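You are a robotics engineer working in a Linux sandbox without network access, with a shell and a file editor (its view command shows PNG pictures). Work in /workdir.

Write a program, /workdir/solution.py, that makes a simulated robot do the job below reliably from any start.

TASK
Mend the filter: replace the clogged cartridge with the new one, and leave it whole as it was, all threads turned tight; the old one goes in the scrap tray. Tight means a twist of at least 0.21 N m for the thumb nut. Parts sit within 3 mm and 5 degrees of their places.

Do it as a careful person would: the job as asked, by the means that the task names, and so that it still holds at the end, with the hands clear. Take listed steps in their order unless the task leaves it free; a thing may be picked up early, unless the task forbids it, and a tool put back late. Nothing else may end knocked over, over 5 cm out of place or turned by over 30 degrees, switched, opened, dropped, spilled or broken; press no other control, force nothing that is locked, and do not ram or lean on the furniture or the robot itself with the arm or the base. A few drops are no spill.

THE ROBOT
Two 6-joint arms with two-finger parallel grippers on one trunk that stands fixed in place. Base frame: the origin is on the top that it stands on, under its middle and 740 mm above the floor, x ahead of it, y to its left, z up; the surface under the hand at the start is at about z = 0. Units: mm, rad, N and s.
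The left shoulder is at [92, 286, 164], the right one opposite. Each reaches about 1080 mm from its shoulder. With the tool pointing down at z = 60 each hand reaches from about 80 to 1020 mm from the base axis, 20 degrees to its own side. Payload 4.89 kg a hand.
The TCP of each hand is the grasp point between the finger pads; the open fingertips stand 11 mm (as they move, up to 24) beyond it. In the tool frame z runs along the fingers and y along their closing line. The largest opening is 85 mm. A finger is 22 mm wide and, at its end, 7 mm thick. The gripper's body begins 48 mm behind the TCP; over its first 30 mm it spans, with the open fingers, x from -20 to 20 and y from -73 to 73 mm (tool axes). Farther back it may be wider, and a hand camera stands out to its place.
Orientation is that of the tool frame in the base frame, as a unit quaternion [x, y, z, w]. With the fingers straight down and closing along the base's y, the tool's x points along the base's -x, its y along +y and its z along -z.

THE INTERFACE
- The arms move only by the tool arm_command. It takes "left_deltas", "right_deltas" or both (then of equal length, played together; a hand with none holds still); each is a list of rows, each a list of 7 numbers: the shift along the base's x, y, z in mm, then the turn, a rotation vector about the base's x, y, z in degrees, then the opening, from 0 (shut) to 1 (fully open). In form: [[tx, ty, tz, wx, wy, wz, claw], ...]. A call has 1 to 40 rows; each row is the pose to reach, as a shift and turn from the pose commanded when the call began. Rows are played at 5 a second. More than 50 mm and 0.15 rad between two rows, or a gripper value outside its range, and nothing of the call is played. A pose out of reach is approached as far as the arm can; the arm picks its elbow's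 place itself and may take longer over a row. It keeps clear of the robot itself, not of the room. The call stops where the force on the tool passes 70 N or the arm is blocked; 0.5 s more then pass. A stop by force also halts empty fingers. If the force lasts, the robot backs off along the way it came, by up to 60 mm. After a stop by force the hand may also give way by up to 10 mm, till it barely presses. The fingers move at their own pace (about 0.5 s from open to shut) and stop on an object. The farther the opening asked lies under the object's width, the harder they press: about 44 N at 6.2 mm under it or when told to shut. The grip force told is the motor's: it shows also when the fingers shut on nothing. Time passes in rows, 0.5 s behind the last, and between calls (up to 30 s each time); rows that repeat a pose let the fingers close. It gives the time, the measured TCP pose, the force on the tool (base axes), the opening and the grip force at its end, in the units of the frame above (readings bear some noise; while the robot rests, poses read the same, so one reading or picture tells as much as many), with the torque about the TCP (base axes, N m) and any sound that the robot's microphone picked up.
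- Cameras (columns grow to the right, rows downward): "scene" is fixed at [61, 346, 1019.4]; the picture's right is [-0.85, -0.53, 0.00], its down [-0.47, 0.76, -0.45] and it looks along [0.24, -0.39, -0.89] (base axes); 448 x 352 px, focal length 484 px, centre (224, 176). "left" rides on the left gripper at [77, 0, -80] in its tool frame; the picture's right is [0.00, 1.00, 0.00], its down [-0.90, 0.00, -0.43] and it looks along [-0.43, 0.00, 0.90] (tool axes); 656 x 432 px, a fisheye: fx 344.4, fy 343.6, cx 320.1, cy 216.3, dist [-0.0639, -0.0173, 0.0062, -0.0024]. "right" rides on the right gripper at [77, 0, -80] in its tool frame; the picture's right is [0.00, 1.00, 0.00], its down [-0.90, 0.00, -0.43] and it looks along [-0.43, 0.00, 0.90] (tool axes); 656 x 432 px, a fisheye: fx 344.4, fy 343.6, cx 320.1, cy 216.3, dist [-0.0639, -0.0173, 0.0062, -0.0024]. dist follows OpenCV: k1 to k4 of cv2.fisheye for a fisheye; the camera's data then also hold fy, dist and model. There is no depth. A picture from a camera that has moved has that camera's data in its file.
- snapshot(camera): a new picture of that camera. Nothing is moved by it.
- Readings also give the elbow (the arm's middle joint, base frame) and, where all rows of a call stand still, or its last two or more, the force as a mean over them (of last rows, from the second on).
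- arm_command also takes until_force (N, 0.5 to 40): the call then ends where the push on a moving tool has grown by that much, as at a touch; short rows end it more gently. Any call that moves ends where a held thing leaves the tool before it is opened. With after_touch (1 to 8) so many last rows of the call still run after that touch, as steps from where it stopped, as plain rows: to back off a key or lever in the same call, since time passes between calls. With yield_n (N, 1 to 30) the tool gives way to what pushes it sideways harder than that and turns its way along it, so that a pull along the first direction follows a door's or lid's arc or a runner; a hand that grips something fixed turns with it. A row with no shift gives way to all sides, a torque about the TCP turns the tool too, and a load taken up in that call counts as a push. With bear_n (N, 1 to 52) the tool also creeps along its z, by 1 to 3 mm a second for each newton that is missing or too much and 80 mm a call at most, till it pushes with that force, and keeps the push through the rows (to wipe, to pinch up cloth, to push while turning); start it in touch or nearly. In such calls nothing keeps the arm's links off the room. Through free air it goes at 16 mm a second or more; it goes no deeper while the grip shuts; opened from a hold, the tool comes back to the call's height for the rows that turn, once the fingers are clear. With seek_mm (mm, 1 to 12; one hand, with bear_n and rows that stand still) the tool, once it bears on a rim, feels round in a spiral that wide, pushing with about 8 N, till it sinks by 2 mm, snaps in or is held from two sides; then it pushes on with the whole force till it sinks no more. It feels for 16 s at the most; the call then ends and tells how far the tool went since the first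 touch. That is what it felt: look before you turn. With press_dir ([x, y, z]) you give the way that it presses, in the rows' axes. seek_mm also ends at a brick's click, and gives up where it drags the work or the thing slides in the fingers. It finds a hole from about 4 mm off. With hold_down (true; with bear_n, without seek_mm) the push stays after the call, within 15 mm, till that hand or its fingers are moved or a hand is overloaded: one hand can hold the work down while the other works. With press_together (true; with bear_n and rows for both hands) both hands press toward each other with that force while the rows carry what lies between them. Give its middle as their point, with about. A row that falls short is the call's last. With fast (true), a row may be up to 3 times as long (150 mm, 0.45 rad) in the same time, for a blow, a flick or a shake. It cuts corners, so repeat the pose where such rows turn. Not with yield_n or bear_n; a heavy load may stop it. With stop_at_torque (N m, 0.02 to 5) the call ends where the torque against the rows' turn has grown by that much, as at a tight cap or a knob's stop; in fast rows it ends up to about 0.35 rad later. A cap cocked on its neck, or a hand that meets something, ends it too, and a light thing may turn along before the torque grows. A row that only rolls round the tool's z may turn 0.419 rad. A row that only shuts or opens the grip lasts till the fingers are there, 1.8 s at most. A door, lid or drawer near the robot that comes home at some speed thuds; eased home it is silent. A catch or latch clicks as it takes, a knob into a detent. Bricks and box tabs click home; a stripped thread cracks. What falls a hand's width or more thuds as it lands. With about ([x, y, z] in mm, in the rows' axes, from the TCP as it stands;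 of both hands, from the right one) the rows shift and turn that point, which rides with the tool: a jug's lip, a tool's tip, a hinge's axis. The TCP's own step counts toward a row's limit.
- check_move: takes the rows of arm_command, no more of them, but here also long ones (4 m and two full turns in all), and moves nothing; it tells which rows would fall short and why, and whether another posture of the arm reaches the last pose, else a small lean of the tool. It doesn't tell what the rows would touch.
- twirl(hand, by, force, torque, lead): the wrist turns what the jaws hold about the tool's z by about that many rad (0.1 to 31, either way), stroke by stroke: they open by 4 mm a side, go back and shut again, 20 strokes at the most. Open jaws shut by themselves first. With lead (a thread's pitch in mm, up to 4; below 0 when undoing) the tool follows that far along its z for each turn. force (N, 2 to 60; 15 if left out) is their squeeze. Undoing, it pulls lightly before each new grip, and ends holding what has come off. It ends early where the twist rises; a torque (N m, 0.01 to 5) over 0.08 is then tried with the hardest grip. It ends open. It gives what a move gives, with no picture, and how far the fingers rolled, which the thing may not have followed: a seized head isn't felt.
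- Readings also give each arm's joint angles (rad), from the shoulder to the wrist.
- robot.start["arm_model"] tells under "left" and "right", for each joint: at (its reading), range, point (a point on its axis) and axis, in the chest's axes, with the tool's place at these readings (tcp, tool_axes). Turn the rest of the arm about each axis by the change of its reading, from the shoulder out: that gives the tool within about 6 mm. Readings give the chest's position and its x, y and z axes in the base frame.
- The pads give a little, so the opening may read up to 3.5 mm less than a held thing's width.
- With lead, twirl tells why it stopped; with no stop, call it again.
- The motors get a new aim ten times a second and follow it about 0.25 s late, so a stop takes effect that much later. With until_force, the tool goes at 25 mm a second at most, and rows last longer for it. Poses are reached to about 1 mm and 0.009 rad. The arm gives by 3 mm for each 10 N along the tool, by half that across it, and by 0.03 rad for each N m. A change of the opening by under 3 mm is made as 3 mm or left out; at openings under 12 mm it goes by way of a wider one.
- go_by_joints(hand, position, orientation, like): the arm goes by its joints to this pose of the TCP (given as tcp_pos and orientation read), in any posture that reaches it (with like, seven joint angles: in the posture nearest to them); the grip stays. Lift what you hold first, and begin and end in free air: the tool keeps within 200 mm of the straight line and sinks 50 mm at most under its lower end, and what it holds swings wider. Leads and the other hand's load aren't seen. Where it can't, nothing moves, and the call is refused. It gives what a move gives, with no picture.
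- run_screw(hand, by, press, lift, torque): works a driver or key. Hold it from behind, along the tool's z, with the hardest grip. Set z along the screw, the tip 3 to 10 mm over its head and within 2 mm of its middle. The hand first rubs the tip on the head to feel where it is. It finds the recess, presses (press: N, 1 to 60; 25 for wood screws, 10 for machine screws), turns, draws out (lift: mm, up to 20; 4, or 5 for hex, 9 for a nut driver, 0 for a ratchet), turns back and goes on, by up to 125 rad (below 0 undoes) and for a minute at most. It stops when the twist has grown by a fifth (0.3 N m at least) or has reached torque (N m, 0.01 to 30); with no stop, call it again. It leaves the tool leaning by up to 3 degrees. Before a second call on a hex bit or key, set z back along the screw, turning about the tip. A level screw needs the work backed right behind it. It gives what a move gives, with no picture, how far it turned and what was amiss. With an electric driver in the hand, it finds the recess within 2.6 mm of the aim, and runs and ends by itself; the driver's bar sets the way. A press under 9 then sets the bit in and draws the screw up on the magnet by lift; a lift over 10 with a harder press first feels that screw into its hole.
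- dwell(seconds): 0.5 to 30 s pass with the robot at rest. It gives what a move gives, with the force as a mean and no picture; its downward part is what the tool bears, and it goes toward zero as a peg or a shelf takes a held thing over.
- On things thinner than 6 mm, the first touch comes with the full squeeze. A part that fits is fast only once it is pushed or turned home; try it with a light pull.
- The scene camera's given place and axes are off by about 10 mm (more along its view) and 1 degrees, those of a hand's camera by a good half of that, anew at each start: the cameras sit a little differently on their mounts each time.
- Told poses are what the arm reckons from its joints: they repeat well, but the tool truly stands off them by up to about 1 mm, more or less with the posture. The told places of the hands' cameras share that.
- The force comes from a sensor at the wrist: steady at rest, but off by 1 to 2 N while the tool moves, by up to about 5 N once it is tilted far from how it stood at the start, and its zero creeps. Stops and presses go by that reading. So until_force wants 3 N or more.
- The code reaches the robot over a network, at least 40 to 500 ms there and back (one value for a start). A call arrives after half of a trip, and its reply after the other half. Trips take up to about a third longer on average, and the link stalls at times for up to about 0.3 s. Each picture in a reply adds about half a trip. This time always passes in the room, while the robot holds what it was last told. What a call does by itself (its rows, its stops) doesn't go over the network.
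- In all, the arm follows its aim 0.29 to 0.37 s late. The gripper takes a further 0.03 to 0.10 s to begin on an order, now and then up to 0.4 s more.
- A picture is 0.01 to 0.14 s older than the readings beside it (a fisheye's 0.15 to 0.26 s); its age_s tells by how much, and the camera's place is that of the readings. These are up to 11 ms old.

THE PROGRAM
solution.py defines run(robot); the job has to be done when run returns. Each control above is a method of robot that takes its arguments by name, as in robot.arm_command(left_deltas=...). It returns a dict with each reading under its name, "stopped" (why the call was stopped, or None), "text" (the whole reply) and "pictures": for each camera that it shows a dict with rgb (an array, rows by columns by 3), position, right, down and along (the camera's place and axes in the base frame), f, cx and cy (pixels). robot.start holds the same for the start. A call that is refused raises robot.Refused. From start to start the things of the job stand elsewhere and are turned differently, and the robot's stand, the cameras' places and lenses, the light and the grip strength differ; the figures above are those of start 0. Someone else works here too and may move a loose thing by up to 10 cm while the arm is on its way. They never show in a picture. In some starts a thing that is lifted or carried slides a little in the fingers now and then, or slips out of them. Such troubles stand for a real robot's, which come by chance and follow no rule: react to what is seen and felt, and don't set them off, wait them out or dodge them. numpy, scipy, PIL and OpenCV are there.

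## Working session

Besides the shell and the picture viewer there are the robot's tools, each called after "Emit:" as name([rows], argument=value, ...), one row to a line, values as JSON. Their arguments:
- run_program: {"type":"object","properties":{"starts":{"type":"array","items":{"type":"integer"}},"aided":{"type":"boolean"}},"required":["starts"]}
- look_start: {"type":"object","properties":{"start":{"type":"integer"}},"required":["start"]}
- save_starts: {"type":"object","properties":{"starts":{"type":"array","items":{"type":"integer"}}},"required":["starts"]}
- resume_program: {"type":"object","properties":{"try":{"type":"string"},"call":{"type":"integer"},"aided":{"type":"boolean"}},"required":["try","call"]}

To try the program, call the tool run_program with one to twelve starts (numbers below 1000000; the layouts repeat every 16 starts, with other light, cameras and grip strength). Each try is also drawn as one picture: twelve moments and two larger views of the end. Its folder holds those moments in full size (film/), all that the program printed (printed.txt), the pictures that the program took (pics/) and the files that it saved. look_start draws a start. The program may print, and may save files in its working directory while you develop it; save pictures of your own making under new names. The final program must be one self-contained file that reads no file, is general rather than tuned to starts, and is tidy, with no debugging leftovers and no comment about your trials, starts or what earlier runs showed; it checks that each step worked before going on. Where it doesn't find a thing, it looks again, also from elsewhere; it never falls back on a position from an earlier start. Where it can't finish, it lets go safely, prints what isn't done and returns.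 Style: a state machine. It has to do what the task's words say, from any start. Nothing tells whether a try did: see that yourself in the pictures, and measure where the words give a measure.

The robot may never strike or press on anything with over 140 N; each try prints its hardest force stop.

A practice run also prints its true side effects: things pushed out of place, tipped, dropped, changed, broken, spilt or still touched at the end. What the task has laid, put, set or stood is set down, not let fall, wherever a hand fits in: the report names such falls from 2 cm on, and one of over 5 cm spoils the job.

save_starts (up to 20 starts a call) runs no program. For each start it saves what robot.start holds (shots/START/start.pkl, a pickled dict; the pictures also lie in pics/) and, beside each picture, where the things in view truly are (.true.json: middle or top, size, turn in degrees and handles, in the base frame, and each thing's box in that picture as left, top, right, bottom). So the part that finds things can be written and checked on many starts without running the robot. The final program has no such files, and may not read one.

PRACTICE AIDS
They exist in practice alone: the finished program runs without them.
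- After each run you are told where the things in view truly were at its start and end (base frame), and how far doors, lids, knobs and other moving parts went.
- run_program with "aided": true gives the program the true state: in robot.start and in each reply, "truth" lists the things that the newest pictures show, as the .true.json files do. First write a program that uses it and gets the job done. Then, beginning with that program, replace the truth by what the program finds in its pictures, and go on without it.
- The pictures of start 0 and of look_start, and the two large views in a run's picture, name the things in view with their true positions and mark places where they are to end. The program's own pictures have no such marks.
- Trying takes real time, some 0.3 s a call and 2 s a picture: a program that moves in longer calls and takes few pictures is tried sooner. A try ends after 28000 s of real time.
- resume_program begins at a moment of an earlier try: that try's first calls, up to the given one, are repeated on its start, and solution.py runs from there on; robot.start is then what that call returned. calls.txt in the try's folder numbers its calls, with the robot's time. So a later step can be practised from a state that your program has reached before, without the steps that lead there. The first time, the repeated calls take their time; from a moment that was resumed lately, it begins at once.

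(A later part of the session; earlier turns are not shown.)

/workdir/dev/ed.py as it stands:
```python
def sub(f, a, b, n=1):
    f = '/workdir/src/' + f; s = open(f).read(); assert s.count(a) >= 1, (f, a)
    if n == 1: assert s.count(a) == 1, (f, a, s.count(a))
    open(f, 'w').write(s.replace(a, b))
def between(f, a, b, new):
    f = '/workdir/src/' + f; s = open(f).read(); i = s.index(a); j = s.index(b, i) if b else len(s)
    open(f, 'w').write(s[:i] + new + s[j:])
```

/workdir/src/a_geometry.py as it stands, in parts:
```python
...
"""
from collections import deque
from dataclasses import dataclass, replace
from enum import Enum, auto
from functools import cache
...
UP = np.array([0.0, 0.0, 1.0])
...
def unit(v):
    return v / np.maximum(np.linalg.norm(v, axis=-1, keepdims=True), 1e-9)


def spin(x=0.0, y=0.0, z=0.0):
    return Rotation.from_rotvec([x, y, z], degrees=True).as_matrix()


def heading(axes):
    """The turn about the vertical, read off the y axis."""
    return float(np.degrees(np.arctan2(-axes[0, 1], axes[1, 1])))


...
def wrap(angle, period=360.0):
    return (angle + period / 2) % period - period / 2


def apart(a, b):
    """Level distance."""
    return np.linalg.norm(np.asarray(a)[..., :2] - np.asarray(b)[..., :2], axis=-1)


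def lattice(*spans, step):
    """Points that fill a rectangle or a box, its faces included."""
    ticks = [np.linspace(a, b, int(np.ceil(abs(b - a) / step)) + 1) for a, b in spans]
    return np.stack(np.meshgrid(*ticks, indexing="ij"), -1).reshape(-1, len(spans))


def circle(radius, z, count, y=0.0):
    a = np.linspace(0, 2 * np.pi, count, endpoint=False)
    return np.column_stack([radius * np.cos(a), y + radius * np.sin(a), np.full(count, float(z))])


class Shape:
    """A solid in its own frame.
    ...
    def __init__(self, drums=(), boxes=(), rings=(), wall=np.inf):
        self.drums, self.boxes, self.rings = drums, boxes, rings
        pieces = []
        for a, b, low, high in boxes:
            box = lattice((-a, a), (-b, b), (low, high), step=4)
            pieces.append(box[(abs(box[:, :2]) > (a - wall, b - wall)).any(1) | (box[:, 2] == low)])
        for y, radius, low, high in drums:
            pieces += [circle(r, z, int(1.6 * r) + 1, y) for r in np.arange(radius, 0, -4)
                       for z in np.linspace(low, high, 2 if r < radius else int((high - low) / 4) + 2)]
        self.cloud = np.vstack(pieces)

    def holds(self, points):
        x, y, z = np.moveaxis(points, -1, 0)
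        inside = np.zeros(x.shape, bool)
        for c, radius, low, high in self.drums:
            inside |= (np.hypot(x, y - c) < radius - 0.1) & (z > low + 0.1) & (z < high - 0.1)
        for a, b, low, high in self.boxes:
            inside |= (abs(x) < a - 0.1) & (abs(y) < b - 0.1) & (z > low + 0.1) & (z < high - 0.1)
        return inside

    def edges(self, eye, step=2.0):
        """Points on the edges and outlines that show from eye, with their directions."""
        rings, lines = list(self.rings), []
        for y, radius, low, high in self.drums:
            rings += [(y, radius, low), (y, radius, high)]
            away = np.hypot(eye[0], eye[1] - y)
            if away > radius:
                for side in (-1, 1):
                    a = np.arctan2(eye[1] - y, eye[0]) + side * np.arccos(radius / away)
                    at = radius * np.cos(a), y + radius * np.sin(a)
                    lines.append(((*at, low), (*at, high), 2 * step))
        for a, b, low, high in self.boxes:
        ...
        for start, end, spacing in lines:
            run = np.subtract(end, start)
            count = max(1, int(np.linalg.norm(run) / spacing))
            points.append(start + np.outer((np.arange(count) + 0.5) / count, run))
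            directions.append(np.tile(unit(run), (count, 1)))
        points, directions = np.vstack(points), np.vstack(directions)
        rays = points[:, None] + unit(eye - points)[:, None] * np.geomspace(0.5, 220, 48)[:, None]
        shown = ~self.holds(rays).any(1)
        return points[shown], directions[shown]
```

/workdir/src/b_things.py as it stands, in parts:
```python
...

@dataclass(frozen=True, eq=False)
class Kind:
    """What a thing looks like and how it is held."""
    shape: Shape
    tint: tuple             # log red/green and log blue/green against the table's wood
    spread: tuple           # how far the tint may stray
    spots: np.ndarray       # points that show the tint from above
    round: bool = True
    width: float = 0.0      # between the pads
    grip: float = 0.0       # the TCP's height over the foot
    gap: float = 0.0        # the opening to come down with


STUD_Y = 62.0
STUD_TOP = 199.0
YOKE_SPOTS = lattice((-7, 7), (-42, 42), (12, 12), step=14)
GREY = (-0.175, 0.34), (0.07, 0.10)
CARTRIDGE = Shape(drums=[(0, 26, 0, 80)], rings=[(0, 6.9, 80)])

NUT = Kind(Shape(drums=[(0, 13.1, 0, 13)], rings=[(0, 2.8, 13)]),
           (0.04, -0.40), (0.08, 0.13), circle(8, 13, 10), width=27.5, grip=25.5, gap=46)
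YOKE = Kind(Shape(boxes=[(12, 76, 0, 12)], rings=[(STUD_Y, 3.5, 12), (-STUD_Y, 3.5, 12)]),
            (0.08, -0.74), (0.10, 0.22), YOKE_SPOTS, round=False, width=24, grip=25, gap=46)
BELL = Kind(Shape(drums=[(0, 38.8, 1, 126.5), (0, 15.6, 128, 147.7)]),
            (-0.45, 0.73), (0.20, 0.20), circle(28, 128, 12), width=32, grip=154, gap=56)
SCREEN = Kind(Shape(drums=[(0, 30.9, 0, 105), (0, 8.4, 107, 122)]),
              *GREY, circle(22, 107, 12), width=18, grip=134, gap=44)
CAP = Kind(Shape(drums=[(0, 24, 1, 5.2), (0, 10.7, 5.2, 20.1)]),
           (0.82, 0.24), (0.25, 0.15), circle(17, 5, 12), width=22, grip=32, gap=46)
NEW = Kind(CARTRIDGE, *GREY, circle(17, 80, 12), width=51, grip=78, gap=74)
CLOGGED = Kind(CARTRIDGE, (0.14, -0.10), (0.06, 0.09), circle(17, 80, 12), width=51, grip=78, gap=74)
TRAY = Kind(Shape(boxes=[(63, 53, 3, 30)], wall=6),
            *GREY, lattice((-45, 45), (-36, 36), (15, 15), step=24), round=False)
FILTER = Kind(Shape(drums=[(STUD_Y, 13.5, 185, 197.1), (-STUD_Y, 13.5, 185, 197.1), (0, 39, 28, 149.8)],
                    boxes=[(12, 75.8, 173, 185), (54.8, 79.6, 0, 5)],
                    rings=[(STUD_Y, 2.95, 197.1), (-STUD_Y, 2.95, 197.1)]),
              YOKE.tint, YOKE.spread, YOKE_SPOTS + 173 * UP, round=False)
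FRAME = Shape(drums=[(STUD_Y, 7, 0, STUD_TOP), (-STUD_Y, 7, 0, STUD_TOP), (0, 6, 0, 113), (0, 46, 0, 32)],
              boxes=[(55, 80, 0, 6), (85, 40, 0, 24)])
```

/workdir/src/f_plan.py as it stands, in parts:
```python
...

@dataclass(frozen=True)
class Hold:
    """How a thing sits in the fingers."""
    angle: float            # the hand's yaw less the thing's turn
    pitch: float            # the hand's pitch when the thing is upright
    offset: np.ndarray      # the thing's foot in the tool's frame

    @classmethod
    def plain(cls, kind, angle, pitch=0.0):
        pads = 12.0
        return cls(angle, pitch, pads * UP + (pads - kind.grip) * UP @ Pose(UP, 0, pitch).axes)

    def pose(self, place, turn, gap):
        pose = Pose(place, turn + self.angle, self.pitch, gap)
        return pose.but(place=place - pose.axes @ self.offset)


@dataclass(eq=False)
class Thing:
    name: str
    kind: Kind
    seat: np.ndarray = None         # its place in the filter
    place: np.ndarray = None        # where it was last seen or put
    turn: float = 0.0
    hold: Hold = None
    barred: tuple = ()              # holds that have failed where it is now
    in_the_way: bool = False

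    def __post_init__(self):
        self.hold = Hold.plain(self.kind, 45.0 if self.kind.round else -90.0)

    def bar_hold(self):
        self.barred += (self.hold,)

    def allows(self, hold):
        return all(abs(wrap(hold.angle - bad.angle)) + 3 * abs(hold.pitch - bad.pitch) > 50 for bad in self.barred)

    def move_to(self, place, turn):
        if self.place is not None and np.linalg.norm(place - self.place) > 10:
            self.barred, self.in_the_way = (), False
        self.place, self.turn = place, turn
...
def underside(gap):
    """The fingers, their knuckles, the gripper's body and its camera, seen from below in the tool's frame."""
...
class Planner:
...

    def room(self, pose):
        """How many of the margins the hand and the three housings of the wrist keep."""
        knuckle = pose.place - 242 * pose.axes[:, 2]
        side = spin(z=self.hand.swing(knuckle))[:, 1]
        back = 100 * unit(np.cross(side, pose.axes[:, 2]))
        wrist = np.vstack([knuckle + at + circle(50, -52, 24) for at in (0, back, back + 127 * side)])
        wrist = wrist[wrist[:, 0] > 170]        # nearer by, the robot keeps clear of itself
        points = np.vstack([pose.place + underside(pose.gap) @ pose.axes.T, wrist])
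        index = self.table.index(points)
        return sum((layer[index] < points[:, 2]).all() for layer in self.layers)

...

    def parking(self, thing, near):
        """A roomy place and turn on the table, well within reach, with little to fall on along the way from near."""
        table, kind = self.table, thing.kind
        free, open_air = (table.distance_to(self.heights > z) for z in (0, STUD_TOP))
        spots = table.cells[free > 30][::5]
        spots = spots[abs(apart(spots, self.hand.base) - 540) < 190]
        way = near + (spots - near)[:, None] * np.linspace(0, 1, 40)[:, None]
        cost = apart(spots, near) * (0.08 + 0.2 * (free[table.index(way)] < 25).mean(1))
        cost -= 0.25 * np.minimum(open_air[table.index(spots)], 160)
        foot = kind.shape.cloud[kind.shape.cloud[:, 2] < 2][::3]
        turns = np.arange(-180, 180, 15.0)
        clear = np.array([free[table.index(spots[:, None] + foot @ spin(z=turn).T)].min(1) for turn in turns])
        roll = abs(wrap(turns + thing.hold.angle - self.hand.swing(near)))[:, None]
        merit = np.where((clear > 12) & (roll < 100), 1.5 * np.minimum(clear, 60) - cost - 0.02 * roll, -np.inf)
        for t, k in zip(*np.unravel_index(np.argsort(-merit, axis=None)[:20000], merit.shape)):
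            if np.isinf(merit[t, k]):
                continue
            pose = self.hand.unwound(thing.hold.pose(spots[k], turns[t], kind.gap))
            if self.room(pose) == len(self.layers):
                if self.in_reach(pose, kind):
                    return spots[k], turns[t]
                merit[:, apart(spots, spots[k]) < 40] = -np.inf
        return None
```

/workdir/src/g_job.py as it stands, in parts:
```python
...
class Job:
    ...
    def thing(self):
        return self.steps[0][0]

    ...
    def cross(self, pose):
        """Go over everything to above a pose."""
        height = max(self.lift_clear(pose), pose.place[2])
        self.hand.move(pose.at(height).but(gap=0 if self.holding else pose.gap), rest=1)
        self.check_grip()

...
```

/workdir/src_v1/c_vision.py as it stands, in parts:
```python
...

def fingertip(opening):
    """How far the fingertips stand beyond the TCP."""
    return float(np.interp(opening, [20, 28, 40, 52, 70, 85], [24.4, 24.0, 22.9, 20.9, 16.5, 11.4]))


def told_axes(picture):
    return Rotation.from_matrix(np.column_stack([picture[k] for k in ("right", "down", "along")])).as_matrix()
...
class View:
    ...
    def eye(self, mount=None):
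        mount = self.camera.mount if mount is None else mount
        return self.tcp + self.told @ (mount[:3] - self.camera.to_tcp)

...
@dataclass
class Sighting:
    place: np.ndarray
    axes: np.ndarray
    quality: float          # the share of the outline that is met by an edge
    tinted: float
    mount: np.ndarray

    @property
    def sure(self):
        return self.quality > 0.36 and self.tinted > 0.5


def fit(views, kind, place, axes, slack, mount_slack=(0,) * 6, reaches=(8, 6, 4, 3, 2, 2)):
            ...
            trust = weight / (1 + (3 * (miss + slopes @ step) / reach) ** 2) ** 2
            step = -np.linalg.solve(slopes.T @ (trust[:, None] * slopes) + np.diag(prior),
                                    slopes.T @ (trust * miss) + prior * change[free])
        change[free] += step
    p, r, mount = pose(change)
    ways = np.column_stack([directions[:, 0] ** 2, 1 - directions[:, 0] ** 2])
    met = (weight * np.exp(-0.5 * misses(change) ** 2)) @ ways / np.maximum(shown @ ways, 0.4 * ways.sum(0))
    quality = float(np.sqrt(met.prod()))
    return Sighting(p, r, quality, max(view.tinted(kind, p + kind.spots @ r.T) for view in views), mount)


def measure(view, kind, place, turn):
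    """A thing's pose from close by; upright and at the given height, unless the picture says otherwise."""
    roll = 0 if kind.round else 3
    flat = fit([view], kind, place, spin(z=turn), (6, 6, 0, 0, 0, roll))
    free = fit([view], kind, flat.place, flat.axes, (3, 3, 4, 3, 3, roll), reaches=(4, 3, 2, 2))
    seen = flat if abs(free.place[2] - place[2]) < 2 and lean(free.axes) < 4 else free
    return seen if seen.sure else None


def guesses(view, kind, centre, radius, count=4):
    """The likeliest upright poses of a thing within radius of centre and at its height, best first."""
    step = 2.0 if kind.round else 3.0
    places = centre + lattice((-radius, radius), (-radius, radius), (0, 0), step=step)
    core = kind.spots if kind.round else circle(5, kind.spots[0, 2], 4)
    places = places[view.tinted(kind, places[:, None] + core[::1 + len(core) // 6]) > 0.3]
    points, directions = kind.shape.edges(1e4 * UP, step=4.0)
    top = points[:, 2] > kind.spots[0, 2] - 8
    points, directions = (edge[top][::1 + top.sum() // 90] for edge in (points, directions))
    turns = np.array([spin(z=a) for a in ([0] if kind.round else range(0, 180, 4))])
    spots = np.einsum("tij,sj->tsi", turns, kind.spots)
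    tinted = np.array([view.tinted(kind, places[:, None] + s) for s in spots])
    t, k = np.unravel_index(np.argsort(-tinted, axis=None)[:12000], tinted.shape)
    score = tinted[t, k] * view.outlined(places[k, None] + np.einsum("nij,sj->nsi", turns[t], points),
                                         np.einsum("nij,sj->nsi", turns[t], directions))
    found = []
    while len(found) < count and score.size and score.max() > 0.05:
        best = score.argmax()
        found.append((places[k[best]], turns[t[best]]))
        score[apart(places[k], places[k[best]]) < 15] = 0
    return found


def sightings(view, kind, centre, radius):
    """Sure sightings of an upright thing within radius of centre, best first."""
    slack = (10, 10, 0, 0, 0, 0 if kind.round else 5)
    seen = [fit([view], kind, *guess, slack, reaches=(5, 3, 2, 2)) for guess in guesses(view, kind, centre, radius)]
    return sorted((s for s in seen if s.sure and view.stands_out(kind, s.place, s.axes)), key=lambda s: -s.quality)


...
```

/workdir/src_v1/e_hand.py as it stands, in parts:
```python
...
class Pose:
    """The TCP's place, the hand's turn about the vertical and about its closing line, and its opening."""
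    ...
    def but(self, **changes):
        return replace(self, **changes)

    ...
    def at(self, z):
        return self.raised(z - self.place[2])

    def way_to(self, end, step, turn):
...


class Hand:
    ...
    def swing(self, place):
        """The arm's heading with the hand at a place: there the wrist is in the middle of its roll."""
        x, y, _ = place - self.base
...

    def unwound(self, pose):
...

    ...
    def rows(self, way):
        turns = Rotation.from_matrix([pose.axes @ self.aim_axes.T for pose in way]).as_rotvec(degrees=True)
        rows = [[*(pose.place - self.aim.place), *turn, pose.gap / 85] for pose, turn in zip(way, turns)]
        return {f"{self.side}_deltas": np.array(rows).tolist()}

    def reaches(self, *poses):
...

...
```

View /workdir/pics/v.png

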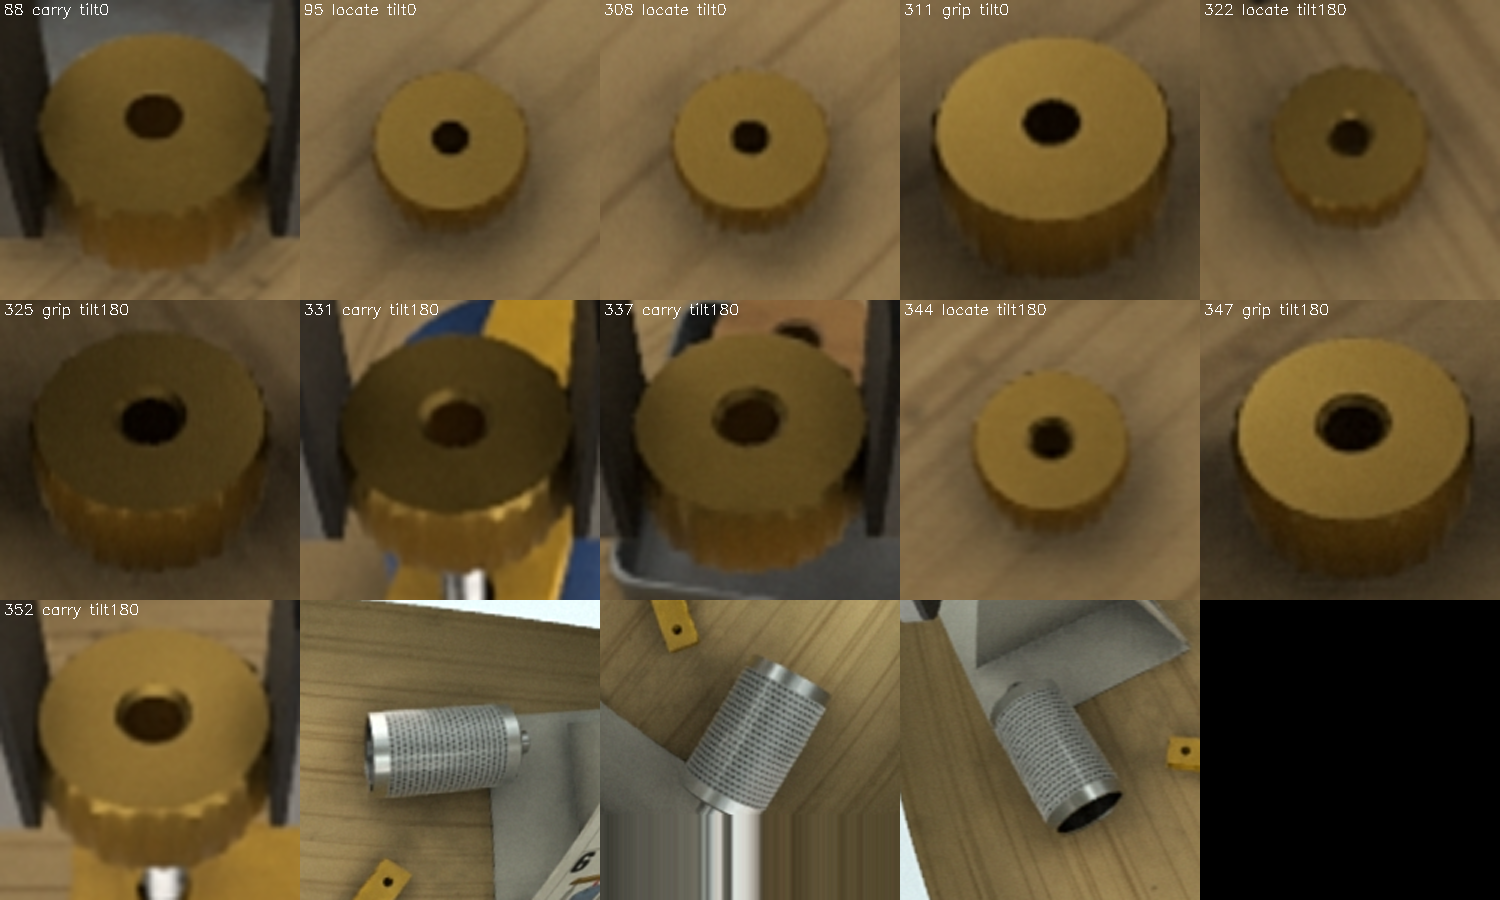

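```bash
cd /workdir && cp -r src src_v2 && cd dev && python3 - <<'E'
from ed import *
# ---- geometry
sub('a_geometry.py', 'from collections import deque\n', 'from collections import deque\nfrom copy import copy\n')
sub('a_geometry.py', '''        self.cloud = np.vstack(pieces)
''', '''        self.cloud = np.vstack(pieces)
        self.origin, self.axes = np.zeros(3), np.eye(3)

    def tipped(self, tip, waist):
        """The solid tipped about y, resting on z = 0 with its axis' point at the waist over the origin."""
        shape = copy(self)
        shape.axes = spin(y=tip)
        shape.origin = -np.array([waist * shape.axes[0, 2], 0, (self.cloud @ shape.axes[2]).min()])
        shape.cloud = shape.origin + self.cloud @ shape.axes.T
        return shape
''')
sub('a_geometry.py', '''        rings, lines = list(self.rings), []
''', '''        rings, lines, eye = list(self.rings), [], (eye - self.origin) @ self.axes
''')
sub('a_geometry.py', '''        return points[shown], directions[shown]''', '''        return self.origin + points[shown] @ self.axes.T, directions[shown] @ self.axes.T''')

between('b_things.py', '@dataclass', 'TRAY = ', '''@dataclass(frozen=True, eq=False)
class Kind:
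    """What a thing looks like and how it is held."""
    shape: Shape
    tint: tuple             # log red/green and log blue/green against the table's wood
    spread: tuple           # how far the tint may stray
    spots: np.ndarray       # points that show the tint from above
    period: float = 0.0     # the turn after which it looks the same; 0 if it is round
    width: float = 0.0      # between the pads
    grip: float = 0.0       # the TCP's height over the foot
    gap: float = 0.0        # the opening to come down with
    rests: tuple = ()       # how far it may be tipped after a fall
    waist: tuple = ()       # the height and the width at which it is taken then
    flank: tuple = ()       # the tint and spread that it shows then, if they differ
    tip: float = 0.0

    @property
    def round(self):
        return not self.period

    @property
    def pads(self):
        """How far the part of the pads that grips lies beyond the TCP."""
        return fingertip(self.width) - 12


@cache
def tipped(kind, tip):
    """A kind of thing as it lies after a fall; its top points along x."""
    if not tip:
        return kind
    height, width = kind.waist
    shape = kind.shape.tipped(tip, height)
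    cloud = shape.cloud[(abs(shape.cloud[:, 1]) < 0.3 * width) & (shape.cloud[:, 2] > 0.7 * shape.cloud[:, 2].max())]
    spots = 0.8 * cloud[::len(cloud) // 16] + 0.2 * cloud.mean(0)
    period = 0 if tip == 180 else 180 if np.isclose(2 * height, kind.shape.cloud[:, 2].max()) else 360
    grip = (shape.origin + height * shape.axes[:, 2])[2] + fingertip(width) - 12
    return Kind(shape, *(kind.flank or (kind.tint, kind.spread)), spots, period, width, grip, min(width + 22, 85), tip=tip)


STUD_Y = 62.0
STUD_TOP = 199.0
YOKE_SPOTS = lattice((-7, 7), (-42, 42), (12, 12), step=14)
GREY = (-0.175, 0.34), (0.07, 0.10)
CARTRIDGE = Shape(drums=[(0, 26, 0, 80)], rings=[(0, 6.9, 80), (0, 6.9, 0)])

NUT = Kind(Shape(drums=[(0, 13.1, 0, 13)], rings=[(0, 2.8, 13), (0, 3.2, 0)]), (0.04, -0.40), (0.08, 0.13),
           circle(8, 13, 10), width=27.5, grip=25.5, gap=46, rests=(90,), waist=(6.5, 27.5))
YOKE = Kind(Shape(boxes=[(12, 76, 0, 12)], rings=[(STUD_Y, 3.5, 12), (-STUD_Y, 3.5, 12)]), (0.08, -0.74), (0.10, 0.22),
            YOKE_SPOTS, period=180, width=24, grip=25, gap=46)
BELL = Kind(Shape(drums=[(0, 38.8, 1, 126.5), (0, 15.6, 128, 147.7)]), (-0.45, 0.73), (0.20, 0.20),
            circle(28, 128, 12), width=32, grip=154, gap=56, rests=(90,), waist=(108, 77))
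SCREEN = Kind(Shape(drums=[(0, 30.9, 0, 105), (0, 8.4, 107, 122)]), *GREY,
              circle(22, 107, 12), width=18, grip=134, gap=44, rests=(90,), waist=(76, 61))
CAP = Kind(Shape(drums=[(0, 24, 1, 5.2), (0, 10.7, 5.2, 20.1)]), (0.82, 0.24), (0.25, 0.15),
           circle(17, 5, 12), width=22, grip=32, gap=46, rests=(132, 180), waist=(3, 47))
NEW = Kind(CARTRIDGE, *GREY, circle(17, 80, 12), width=51, grip=78, gap=74, rests=(90,), waist=(40, 51))
CLOGGED = replace(NEW, tint=(0.14, -0.10), spread=(0.06, 0.09), flank=((0.25, -0.05), (0.15, 0.2)))
''')
sub('b_things.py', 'step=24), round=False)', 'step=24), period=180)')
sub('b_things.py', '173 * UP, round=False)', '173 * UP, period=180)')
sub('c_vision.py', '''def fingertip(opening):
    """How far the fingertips stand beyond the TCP."""
    return float(np.interp(opening, [20, 28, 40, 52, 70, 85], [24.4, 24.0, 22.9, 20.9, 16.5, 11.4]))


''', '')
sub('b_things.py', '@dataclass(frozen=True, eq=False)', '''def fingertip(opening):
    """How far the fingertips stand beyond the TCP."""
    return float(np.interp(opening, [20, 28, 40, 52, 70, 85], [24.4, 24.0, 22.9, 20.9, 16.5, 11.4]))


@dataclass(frozen=True, eq=False)''')

# ---- vision
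sub('c_vision.py', '''class Sighting:
''', '''class Sighting:
    kind: Kind
''')
sub('c_vision.py', 'return Sighting(p, r,', 'return Sighting(kind, p, r,')
sub('c_vision.py', '(3, 3, 4, 3, 3, roll), reaches', '(3, 3, 4, 0 if kind.tip else 3, 3, roll), reaches')
sub('c_vision.py', '"""A thing\'s pose from close by; upright and', '"""A thing\'s pose from close by; level and')
sub('c_vision.py', '"""The likeliest upright poses', '"""The likeliest level poses')
sub('c_vision.py', '"""Sure sightings of an upright thing', '"""Sure sightings of a thing')
sub('c_vision.py', 'top = points[:, 2] > kind.spots[0, 2] - 8', 'top = points[:, 2] > (0 if kind.tip else kind.spots[0, 2] - 8)')
sub('c_vision.py', 'circle(5, kind.spots[0, 2], 4)', 'circle(5, kind.spots[:, 2].max(), 4)')
sub('c_vision.py', '([0] if kind.round else range(0, 180, 4))', 'np.linspace(0, kind.period, 1 if kind.round else 45, endpoint=False)')

# ---- hand
sub('e_hand.py', '''        rows = [[*(pose.place''', '''        for before, turn in zip(turns, turns[1:]):      # go on past half a turn, not back
            if np.linalg.norm(turn - before) > 180:
                turn -= 360 * unit(turn)
        rows = [[*(pose.place''')

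# ---- planning
between('f_plan.py', '@dataclass(frozen=True)', '@cache', '''@dataclass(frozen=True)
class Hold:
    """How a thing sits in the fingers."""
    angle: float            # the hand's yaw less the thing's turn
    pitch: float            # the hand's pitch when the thing rests
    offset: np.ndarray      # the thing's foot in the tool's frame

    @classmethod
    def plain(cls, kind, angle, lean=0.0):
        """The usual hold, or one that leans from it. A fallen thing is taken so that a quarter turn can right it."""
        pitch = lean + (0 if not kind.tip else 30 if angle else -60)
        pads = (kind.grip - kind.pads) * UP
        if kind.tip:        # the fingers' corners have to clear the table before and after that turn
            pads = np.maximum(pads, [18 + kind.shape.cloud[:, 0].min(), 0, 18]).clip(0)
        else:
            pads[2] += np.abs(spin(y=pitch)[2]) @ [11, 0, 12] - 12
        return cls(angle, pitch, kind.pads * UP - pads @ Pose(UP, angle, pitch).axes)

    @property
    def axes(self):
        """The tool's axes in the thing's frame."""
        return Pose(UP, self.angle, self.pitch).axes

    def pose(self, place, turn, gap):
        pose = Pose(place, turn + self.angle, self.pitch, gap)
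        return pose.but(place=place - pose.axes @ self.offset)


@dataclass(eq=False)
class Thing:
    name: str
    upright: Kind
    seat: np.ndarray = None         # its place in the filter
    place: np.ndarray = None        # where it was last seen or put
    turn: float = 45.0
    tip: float = 0.0
    hold: Hold = None
    barred: tuple = ()              # the hand's poses that have failed where it is now
    in_the_way: bool = False

    @property
    def kind(self):
        return tipped(self.upright, self.tip)

    def cloud(self):
        return self.place + self.kind.shape.cloud @ spin(z=self.turn).T

    def footprint(self, place, turn):
        return place + (self.kind.shape.cloud * [1, 1, 0]) @ spin(z=turn).T

    def cloud_in_hand(self):
        return self.hold.offset + self.kind.shape.cloud @ self.hold.axes

    def grasp_pose(self):
        return self.hold.pose(self.place, self.turn, self.kind.gap)

    def allows(self, pose):
        return all(abs(wrap(pose.yaw - bad.yaw)) + 3 * abs(pose.pitch - bad.pitch) > 50 for bad in self.barred)

    def move_to(self, place, turn):
        if self.place is not None and np.linalg.norm(place - self.place) > 10:
            self.barred, self.in_the_way = (), False
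        self.place, self.turn = place, turn

    def note(self, seen):
        self.tip, period = seen.kind.tip, seen.kind.period
        self.move_to(seen.place, self.turn + (period and wrap(heading(seen.axes) - self.turn, period)))

    def righted(self):
        """The held thing once the hand has turned it up to its next rest, or as far towards that as it can."""
        rest = max(tip for tip in (0, *self.upright.rests) if tip < self.tip)
        after, hold = replace(self, tip=max(rest, self.tip - 95)), self.hold
        turned = replace(hold, pitch=hold.pitch + (self.tip - after.tip) * (-1 if hold.angle else 1))
        shift = self.kind.shape.origin @ hold.axes - after.kind.shape.origin @ turned.axes
        return replace(after, hold=replace(turned, offset=hold.offset + shift))


''')
between('f_plan.py', '    def room(self, pose):', '    def parking(', '''    def body(self, pose):
        """The underside of the hand, of the wrist's three housings and of the forearm's end."""
        knuckle = pose.place - 242 * pose.axes[:, 2]
        ahead, side, _ = spin(z=self.hand.swing(knuckle)).T
        middle = knuckle + 100 * unit(np.cross(side, pose.axes[:, 2]))
        forearm = [middle + 127 * side + along * (UP - ahead) for along in (0, 50, 100, 150)]
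        arm = np.vstack([at + circle(50, -52, 24) for at in (knuckle, middle, *forearm)])
        arm = arm[(arm[:, 0] > 170) | (arm[:, 2] < STUD_TOP)]       # the robot keeps clear of itself
        return np.vstack([pose.place + underside(pose.gap) @ pose.axes.T, arm])

    def room(self, pose):
        """How many of the margins the pose keeps."""
        points = self.body(pose)
        index = self.table.index(points)
        return sum((layer[index] < points[:, 2]).all() for layer in self.layers)

    def cruise(self, start, end, load=()):
        """The TCP's height that takes the hand and its load over everything between two poses."""
        need = 0.0
        for pose in [start, *start.way_to(end, 16, 10)]:
            pose = pose.at(0)
            points = np.vstack([*(self.body(pose.but(gap=gap)) for gap in (0, 85)),
                                *(pose.place + cloud @ pose.axes.T for cloud in load)])
            under = np.maximum(self.layers[-1][self.table.index(points)], STUD_TOP)
            need = max(need, (under + 15 - points[:, 2]).max())
        return need

    def in_reach(self, pose, kind):
        above = STUD_TOP + 15 + kind.grip
        return self.hand.reaches(self.hand.aim.at(max(above, self.hand.aim.place[2])), pose.at(above), pose)

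    def best(self, thing, place, options):
        """Of (drawback, hold, turn) options at a place, the hold and turn that serve best and are in reach."""
        rated = []
        for drawback, hold, turn in options:
            pose = self.hand.unwound(hold.pose(place, turn, thing.kind.gap))
            room = self.room(pose)
            if room and abs(pose.yaw - self.hand.swing(pose.place)) < 150:
                rated.append(((room == 1, drawback, -room), pose, hold, turn))
        rated.sort(key=lambda entry: entry[0])
        return next(((hold, turn) for _, pose, hold, turn in rated[:30] if self.in_reach(pose, thing.kind)), None)

    @staticmethod
    def turns(kind, turn):
        """The turns that are as good as the given one, the nearest first."""
        step = 15 if kind.round else 360 if kind.tip else kind.period
        return [turn + wrap(more) for more in sorted(range(0, 360, step), key=lambda more: abs(wrap(more)))]

    def grasp(self, thing):
        """A hold for the thing where it rests, and the thing's turn to go with it."""
        kind = thing.kind
        angles = (180, 0) if kind.tip else (0,) if kind.round else (-90,)
        holds = [(abs(lean), Hold.plain(kind, angle, lean)) for angle in angles
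                 for lean in (0, -10, 10, -20, 20, -35, 35, *((-50, 60) if kind.tip else ()))]
        return self.best(thing, thing.place, [
            (lean, hold, turn) for turn in self.turns(kind, thing.turn) for lean, hold in holds
            if -72 < hold.pitch < 45 and thing.allows(hold.pose(thing.place, turn, 0))])

    def landing(self, thing, place, turn):
        """The place and turn at which the held thing can be put down there."""
        option = self.best(thing, place, [(0, thing.hold, turn) for turn in self.turns(thing.kind, turn)])
        return option and (place, option[1])

''')
sub('f_plan.py', '''        table, kind = self.table, thing.kind
''', '''        table, kind = self.table, thing.kind
        holds = thing.hold, Hold.plain(kind, thing.hold.angle)
''')
sub('f_plan.py', '''            pose = self.hand.unwound(thing.hold.pose(spots[k], turns[t], kind.gap))
            if self.room(pose) == len(self.layers):
                if self.in_reach(pose, kind):
                    return spots[k], turns[t]
                merit[:, apart(spots, spots[k]) < 40] = -np.inf
''', '''            poses = [self.hand.unwound(hold.pose(spots[k], turns[t], kind.gap)) for hold in holds]
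            if all(self.room(pose) == len(self.layers) for pose in poses):
                if self.in_reach(poses[0], kind):
                    return spots[k], turns[t]
                merit[np.ix_(abs(wrap(turns - turns[t])) < 50, apart(spots, spots[k]) < 60)] = -np.inf
''')
sub('f_plan.py', '''        foot = kind.shape.cloud[kind.shape.cloud[:, 2] < 2][::3]
''', '''        foot = cv2.convexHull(kind.shape.cloud[:, :2].astype(np.float32))[:, 0]
        foot = np.pad(np.vstack([foot, *((foot + np.roll(foot, 1, 0)) / 2,)]), ((0, 0), (0, 1)))
''')
E
grep -n "foot" ../src/f_plan.py
```

```text
8:    offset: np.ndarray      # the thing's foot in the tool's frame
50:    def footprint(self, place, turn):
172:        foot = cv2.convexHull(kind.shape.cloud[:, :2].astype(np.float32))[:, 0]
173:        foot = np.pad(np.vstack([foot, *((foot + np.roll(foot, 1, 0)) / 2,)]), ((0, 0), (0, 1)))
175:        clear = np.array([free[table.index(spots[:, None] + foot @ spin(z=turn).T)].min(1) for turn in turns])
```

```bash
cd /workdir && ls && wc -l src/*.py src_v2/*.py dev/* && cat src/a_geometry.py src/b_things.py
```

```text
dev
pics
runs
shots
solution.py
src
src_v1
src_v2
start0
   123 src/a_geometry.py
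    75 src/b_things.py
   245 src/c_vision.py
    51 src/d_table.py
   138 src/e_hand.py
   188 src/f_plan.py
   497 src/g_job.py
   113 src_v2/a_geometry.py
    43 src_v2/b_things.py
   249 src_v2/c_vision.py
    51 src_v2/d_table.py
   135 src_v2/e_hand.py
   155 src_v2/f_plan.py
   497 src_v2/g_job.py
    82 dev/base.py
     4 dev/build.sh
    40 dev/core.py
    32 dev/data.py
    54 dev/dims.py
    12 dev/e1.py
    46 dev/e10.py
   123 dev/e11.py
    22 dev/e2.py
    24 dev/e3.py
    45 dev/e4.py
    12 dev/e5.py
    34 dev/e6.py
    42 dev/e7.py
    28 dev/e8.py
    18 dev/e9.py
     7 dev/ed.py
    70 dev/hook.py
    23 dev/mont.py
    15 dev/mounts.pkl
    57 dev/res0.pkl
    65 dev/res1.pkl
    18 dev/runs.py
    18 dev/stats.py
    15 dev/sum.py
    12 dev/t1.py
    26 dev/t10.py
    13 dev/t11.py
    23 dev/t12.py
    43 dev/t13.py
    15 dev/t2.py
    16 dev/t3.py
    35 dev/t4.py
    29 dev/t5.py
    20 dev/t6.py
     6 dev/t7.py
     8 dev/t8.py
    22 dev/t9.py
     7 dev/t9b.py
    10 dev/view.py
   139 dev/vis.py
  3890 total
"""Mend the water filter: strip it, scrap the clogged cartridge, and rebuild it round the new one.

The left hand does the work and looks through its own camera. Lengths are in mm, angles in
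degrees, and the place of a thing is the middle of its foot in the base frame.
"""
from collections import deque
from copy import copy
from dataclasses import dataclass, replace
from enum import Enum, auto
from functools import cache

import cv2
import numpy as np
from scipy.spatial.transform import Rotation

UP = np.array([0.0, 0.0, 1.0])


# ---------------------------------------------------------------------------- geometry

def unit(v):
    return v / np.maximum(np.linalg.norm(v, axis=-1, keepdims=True), 1e-9)


def spin(x=0.0, y=0.0, z=0.0):
    return Rotation.from_rotvec([x, y, z], degrees=True).as_matrix()


def heading(axes):
    """The turn about the vertical, read off the y axis."""
    return float(np.degrees(np.arctan2(-axes[0, 1], axes[1, 1])))


def lean(axes):
    return float(np.degrees(np.arccos(min(axes[2, 2], 1.0))))


def wrap(angle, period=360.0):
    return (angle + period / 2) % period - period / 2


def apart(a, b):
    """Level distance."""
    return np.linalg.norm(np.asarray(a)[..., :2] - np.asarray(b)[..., :2], axis=-1)


def lattice(*spans, step):
    """Points that fill a rectangle or a box, its faces included."""
    ticks = [np.linspace(a, b, int(np.ceil(abs(b - a) / step)) + 1) for a, b in spans]
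    return np.stack(np.meshgrid(*ticks, indexing="ij"), -1).reshape(-1, len(spans))


def circle(radius, z, count, y=0.0):
    a = np.linspace(0, 2 * np.pi, count, endpoint=False)
    return np.column_stack([radius * np.cos(a), y + radius * np.sin(a), np.full(count, float(z))])


class Shape:
    """A solid in its own frame.

    drums: (y, radius, bottom, top); boxes: (half x, half y, bottom, top);
    rings: (y, radius, z), the rims of holes and chamfers; wall: the thickness of boxes that are open on top.
    """

    def __init__(self, drums=(), boxes=(), rings=(), wall=np.inf):
        self.drums, self.boxes, self.rings = drums, boxes, rings
        pieces = []
        for a, b, low, high in boxes:
            box = lattice((-a, a), (-b, b), (low, high), step=4)
            pieces.append(box[(abs(box[:, :2]) > (a - wall, b - wall)).any(1) | (box[:, 2] == low)])
        for y, radius, low, high in drums:
            pieces += [circle(r, z, int(1.6 * r) + 1, y) for r in np.arange(radius, 0, -4)
                       for z in np.linspace(low, high, 2 if r < radius else int((high - low) / 4) + 2)]
        self.cloud = np.vstack(pieces)
        self.origin, self.axes = np.zeros(3), np.eye(3)

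    def tipped(self, tip, waist):
        """The solid tipped about y, resting on z = 0 with its axis' point at the waist over the origin."""
        shape = copy(self)
        shape.axes = spin(y=tip)
        shape.origin = -np.array([waist * shape.axes[0, 2], 0, (self.cloud @ shape.axes[2]).min()])
        shape.cloud = shape.origin + self.cloud @ shape.axes.T
        return shape

    def holds(self, points):
        x, y, z = np.moveaxis(points, -1, 0)
        inside = np.zeros(x.shape, bool)
        for c, radius, low, high in self.drums:
            inside |= (np.hypot(x, y - c) < radius - 0.1) & (z > low + 0.1) & (z < high - 0.1)
        for a, b, low, high in self.boxes:
            inside |= (abs(x) < a - 0.1) & (abs(y) < b - 0.1) & (z > low + 0.1) & (z < high - 0.1)
        return inside

    def edges(self, eye, step=2.0):
        """Points on the edges and outlines that show from eye, with their directions."""
        rings, lines, eye = list(self.rings), [], (eye - self.origin) @ self.axes
        for y, radius, low, high in self.drums:
            rings += [(y, radius, low), (y, radius, high)]
            away = np.hypot(eye[0], eye[1] - y)
            if away > radius:
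                for side in (-1, 1):
                    a = np.arctan2(eye[1] - y, eye[0]) + side * np.arccos(radius / away)
                    at = radius * np.cos(a), y + radius * np.sin(a)
                    lines.append(((*at, low), (*at, high), 2 * step))
        for a, b, low, high in self.boxes:
            for z in (low, high):
                corners = [(a, b, z), (-a, b, z), (-a, -b, z), (a, -b, z)]
                lines += [(corners[k - 1], corners[k], step) for k in range(4)]
        points, directions = [], []
        for y, radius, z in rings:
            points.append(circle(radius, z, max(16, int(2 * np.pi * radius / step)), y))
            directions.append(unit(np.cross(UP, points[-1] - [0, y, z])))
        for start, end, spacing in lines:
            run = np.subtract(end, start)
            count = max(1, int(np.linalg.norm(run) / spacing))
            points.append(start + np.outer((np.arange(count) + 0.5) / count, run))
            directions.append(np.tile(unit(run), (count, 1)))
        points, directions = np.vstack(points), np.vstack(directions)
        rays = points[:, None] + unit(eye - points)[:, None] * np.geomspace(0.5, 220, 48)[:, None]
        shown = ~self.holds(rays).any(1)
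        return self.origin + points[shown] @ self.axes.T, directions[shown] @ self.axes.T


# ---------------------------------------------------------------------------- the things

def fingertip(opening):
    """How far the fingertips stand beyond the TCP."""
    return float(np.interp(opening, [20, 28, 40, 52, 70, 85], [24.4, 24.0, 22.9, 20.9, 16.5, 11.4]))


@dataclass(frozen=True, eq=False)
class Kind:
    """What a thing looks like and how it is held."""
    shape: Shape
    tint: tuple             # log red/green and log blue/green against the table's wood
    spread: tuple           # how far the tint may stray
    spots: np.ndarray       # points that show the tint from above
    period: float = 0.0     # the turn after which it looks the same; 0 if it is round
    width: float = 0.0      # between the pads
    grip: float = 0.0       # the TCP's height over the foot
    gap: float = 0.0        # the opening to come down with
    rests: tuple = ()       # how far it may be tipped after a fall
    waist: tuple = ()       # the height and the width at which it is taken then
    flank: tuple = ()       # the tint and spread that it shows then, if they differ
    tip: float = 0.0

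    @property
    def round(self):
        return not self.period

    @property
    def pads(self):
        """How far the part of the pads that grips lies beyond the TCP."""
        return fingertip(self.width) - 12


@cache
def tipped(kind, tip):
    """A kind of thing as it lies after a fall; its top points along x."""
    if not tip:
        return kind
    height, width = kind.waist
    shape = kind.shape.tipped(tip, height)
    cloud = shape.cloud[(abs(shape.cloud[:, 1]) < 0.3 * width) & (shape.cloud[:, 2] > 0.7 * shape.cloud[:, 2].max())]
    spots = 0.8 * cloud[::len(cloud) // 16] + 0.2 * cloud.mean(0)
    period = 0 if tip == 180 else 180 if np.isclose(2 * height, kind.shape.cloud[:, 2].max()) else 360
    grip = (shape.origin + height * shape.axes[:, 2])[2] + fingertip(width) - 12
    return Kind(shape, *(kind.flank or (kind.tint, kind.spread)), spots, period, width, grip, min(width + 22, 85), tip=tip)


STUD_Y = 62.0
STUD_TOP = 199.0
YOKE_SPOTS = lattice((-7, 7), (-42, 42), (12, 12), step=14)
GREY = (-0.175, 0.34), (0.07, 0.10)
CARTRIDGE = Shape(drums=[(0, 26, 0, 80)], rings=[(0, 6.9, 80), (0, 6.9, 0)])

NUT = Kind(Shape(drums=[(0, 13.1, 0, 13)], rings=[(0, 2.8, 13), (0, 3.2, 0)]), (0.04, -0.40), (0.08, 0.13),
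           circle(8, 13, 10), width=27.5, grip=25.5, gap=46, rests=(90,), waist=(6.5, 27.5))
YOKE = Kind(Shape(boxes=[(12, 76, 0, 12)], rings=[(STUD_Y, 3.5, 12), (-STUD_Y, 3.5, 12)]), (0.08, -0.74), (0.10, 0.22),
            YOKE_SPOTS, period=180, width=24, grip=25, gap=46)
BELL = Kind(Shape(drums=[(0, 38.8, 1, 126.5), (0, 15.6, 128, 147.7)]), (-0.45, 0.73), (0.20, 0.20),
            circle(28, 128, 12), width=32, grip=154, gap=56, rests=(90,), waist=(108, 77))
SCREEN = Kind(Shape(drums=[(0, 30.9, 0, 105), (0, 8.4, 107, 122)]), *GREY,
              circle(22, 107, 12), width=18, grip=134, gap=44, rests=(90,), waist=(76, 61))
CAP = Kind(Shape(drums=[(0, 24, 1, 5.2), (0, 10.7, 5.2, 20.1)]), (0.82, 0.24), (0.25, 0.15),
           circle(17, 5, 12), width=22, grip=32, gap=46, rests=(132, 180), waist=(3, 47))
NEW = Kind(CARTRIDGE, *GREY, circle(17, 80, 12), width=51, grip=78, gap=74, rests=(90,), waist=(40, 51))
CLOGGED = replace(NEW, tint=(0.14, -0.10), spread=(0.06, 0.09), flank=((0.25, -0.05), (0.15, 0.2)))
TRAY = Kind(Shape(boxes=[(63, 53, 3, 30)], wall=6),
            *GREY, lattice((-45, 45), (-36, 36), (15, 15), step=24), period=180)
FILTER = Kind(Shape(drums=[(STUD_Y, 13.5, 185, 197.1), (-STUD_Y, 13.5, 185, 197.1), (0, 39, 28, 149.8)],
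                    boxes=[(12, 75.8, 173, 185), (54.8, 79.6, 0, 5)],
                    rings=[(STUD_Y, 2.95, 197.1), (-STUD_Y, 2.95, 197.1)]),
              YOKE.tint, YOKE.spread, YOKE_SPOTS + 173 * UP, period=180)
FRAME = Shape(drums=[(STUD_Y, 7, 0, STUD_TOP), (-STUD_Y, 7, 0, STUD_TOP), (0, 6, 0, 113), (0, 46, 0, 32)],
              boxes=[(55, 80, 0, 6), (85, 40, 0, 24)])
```

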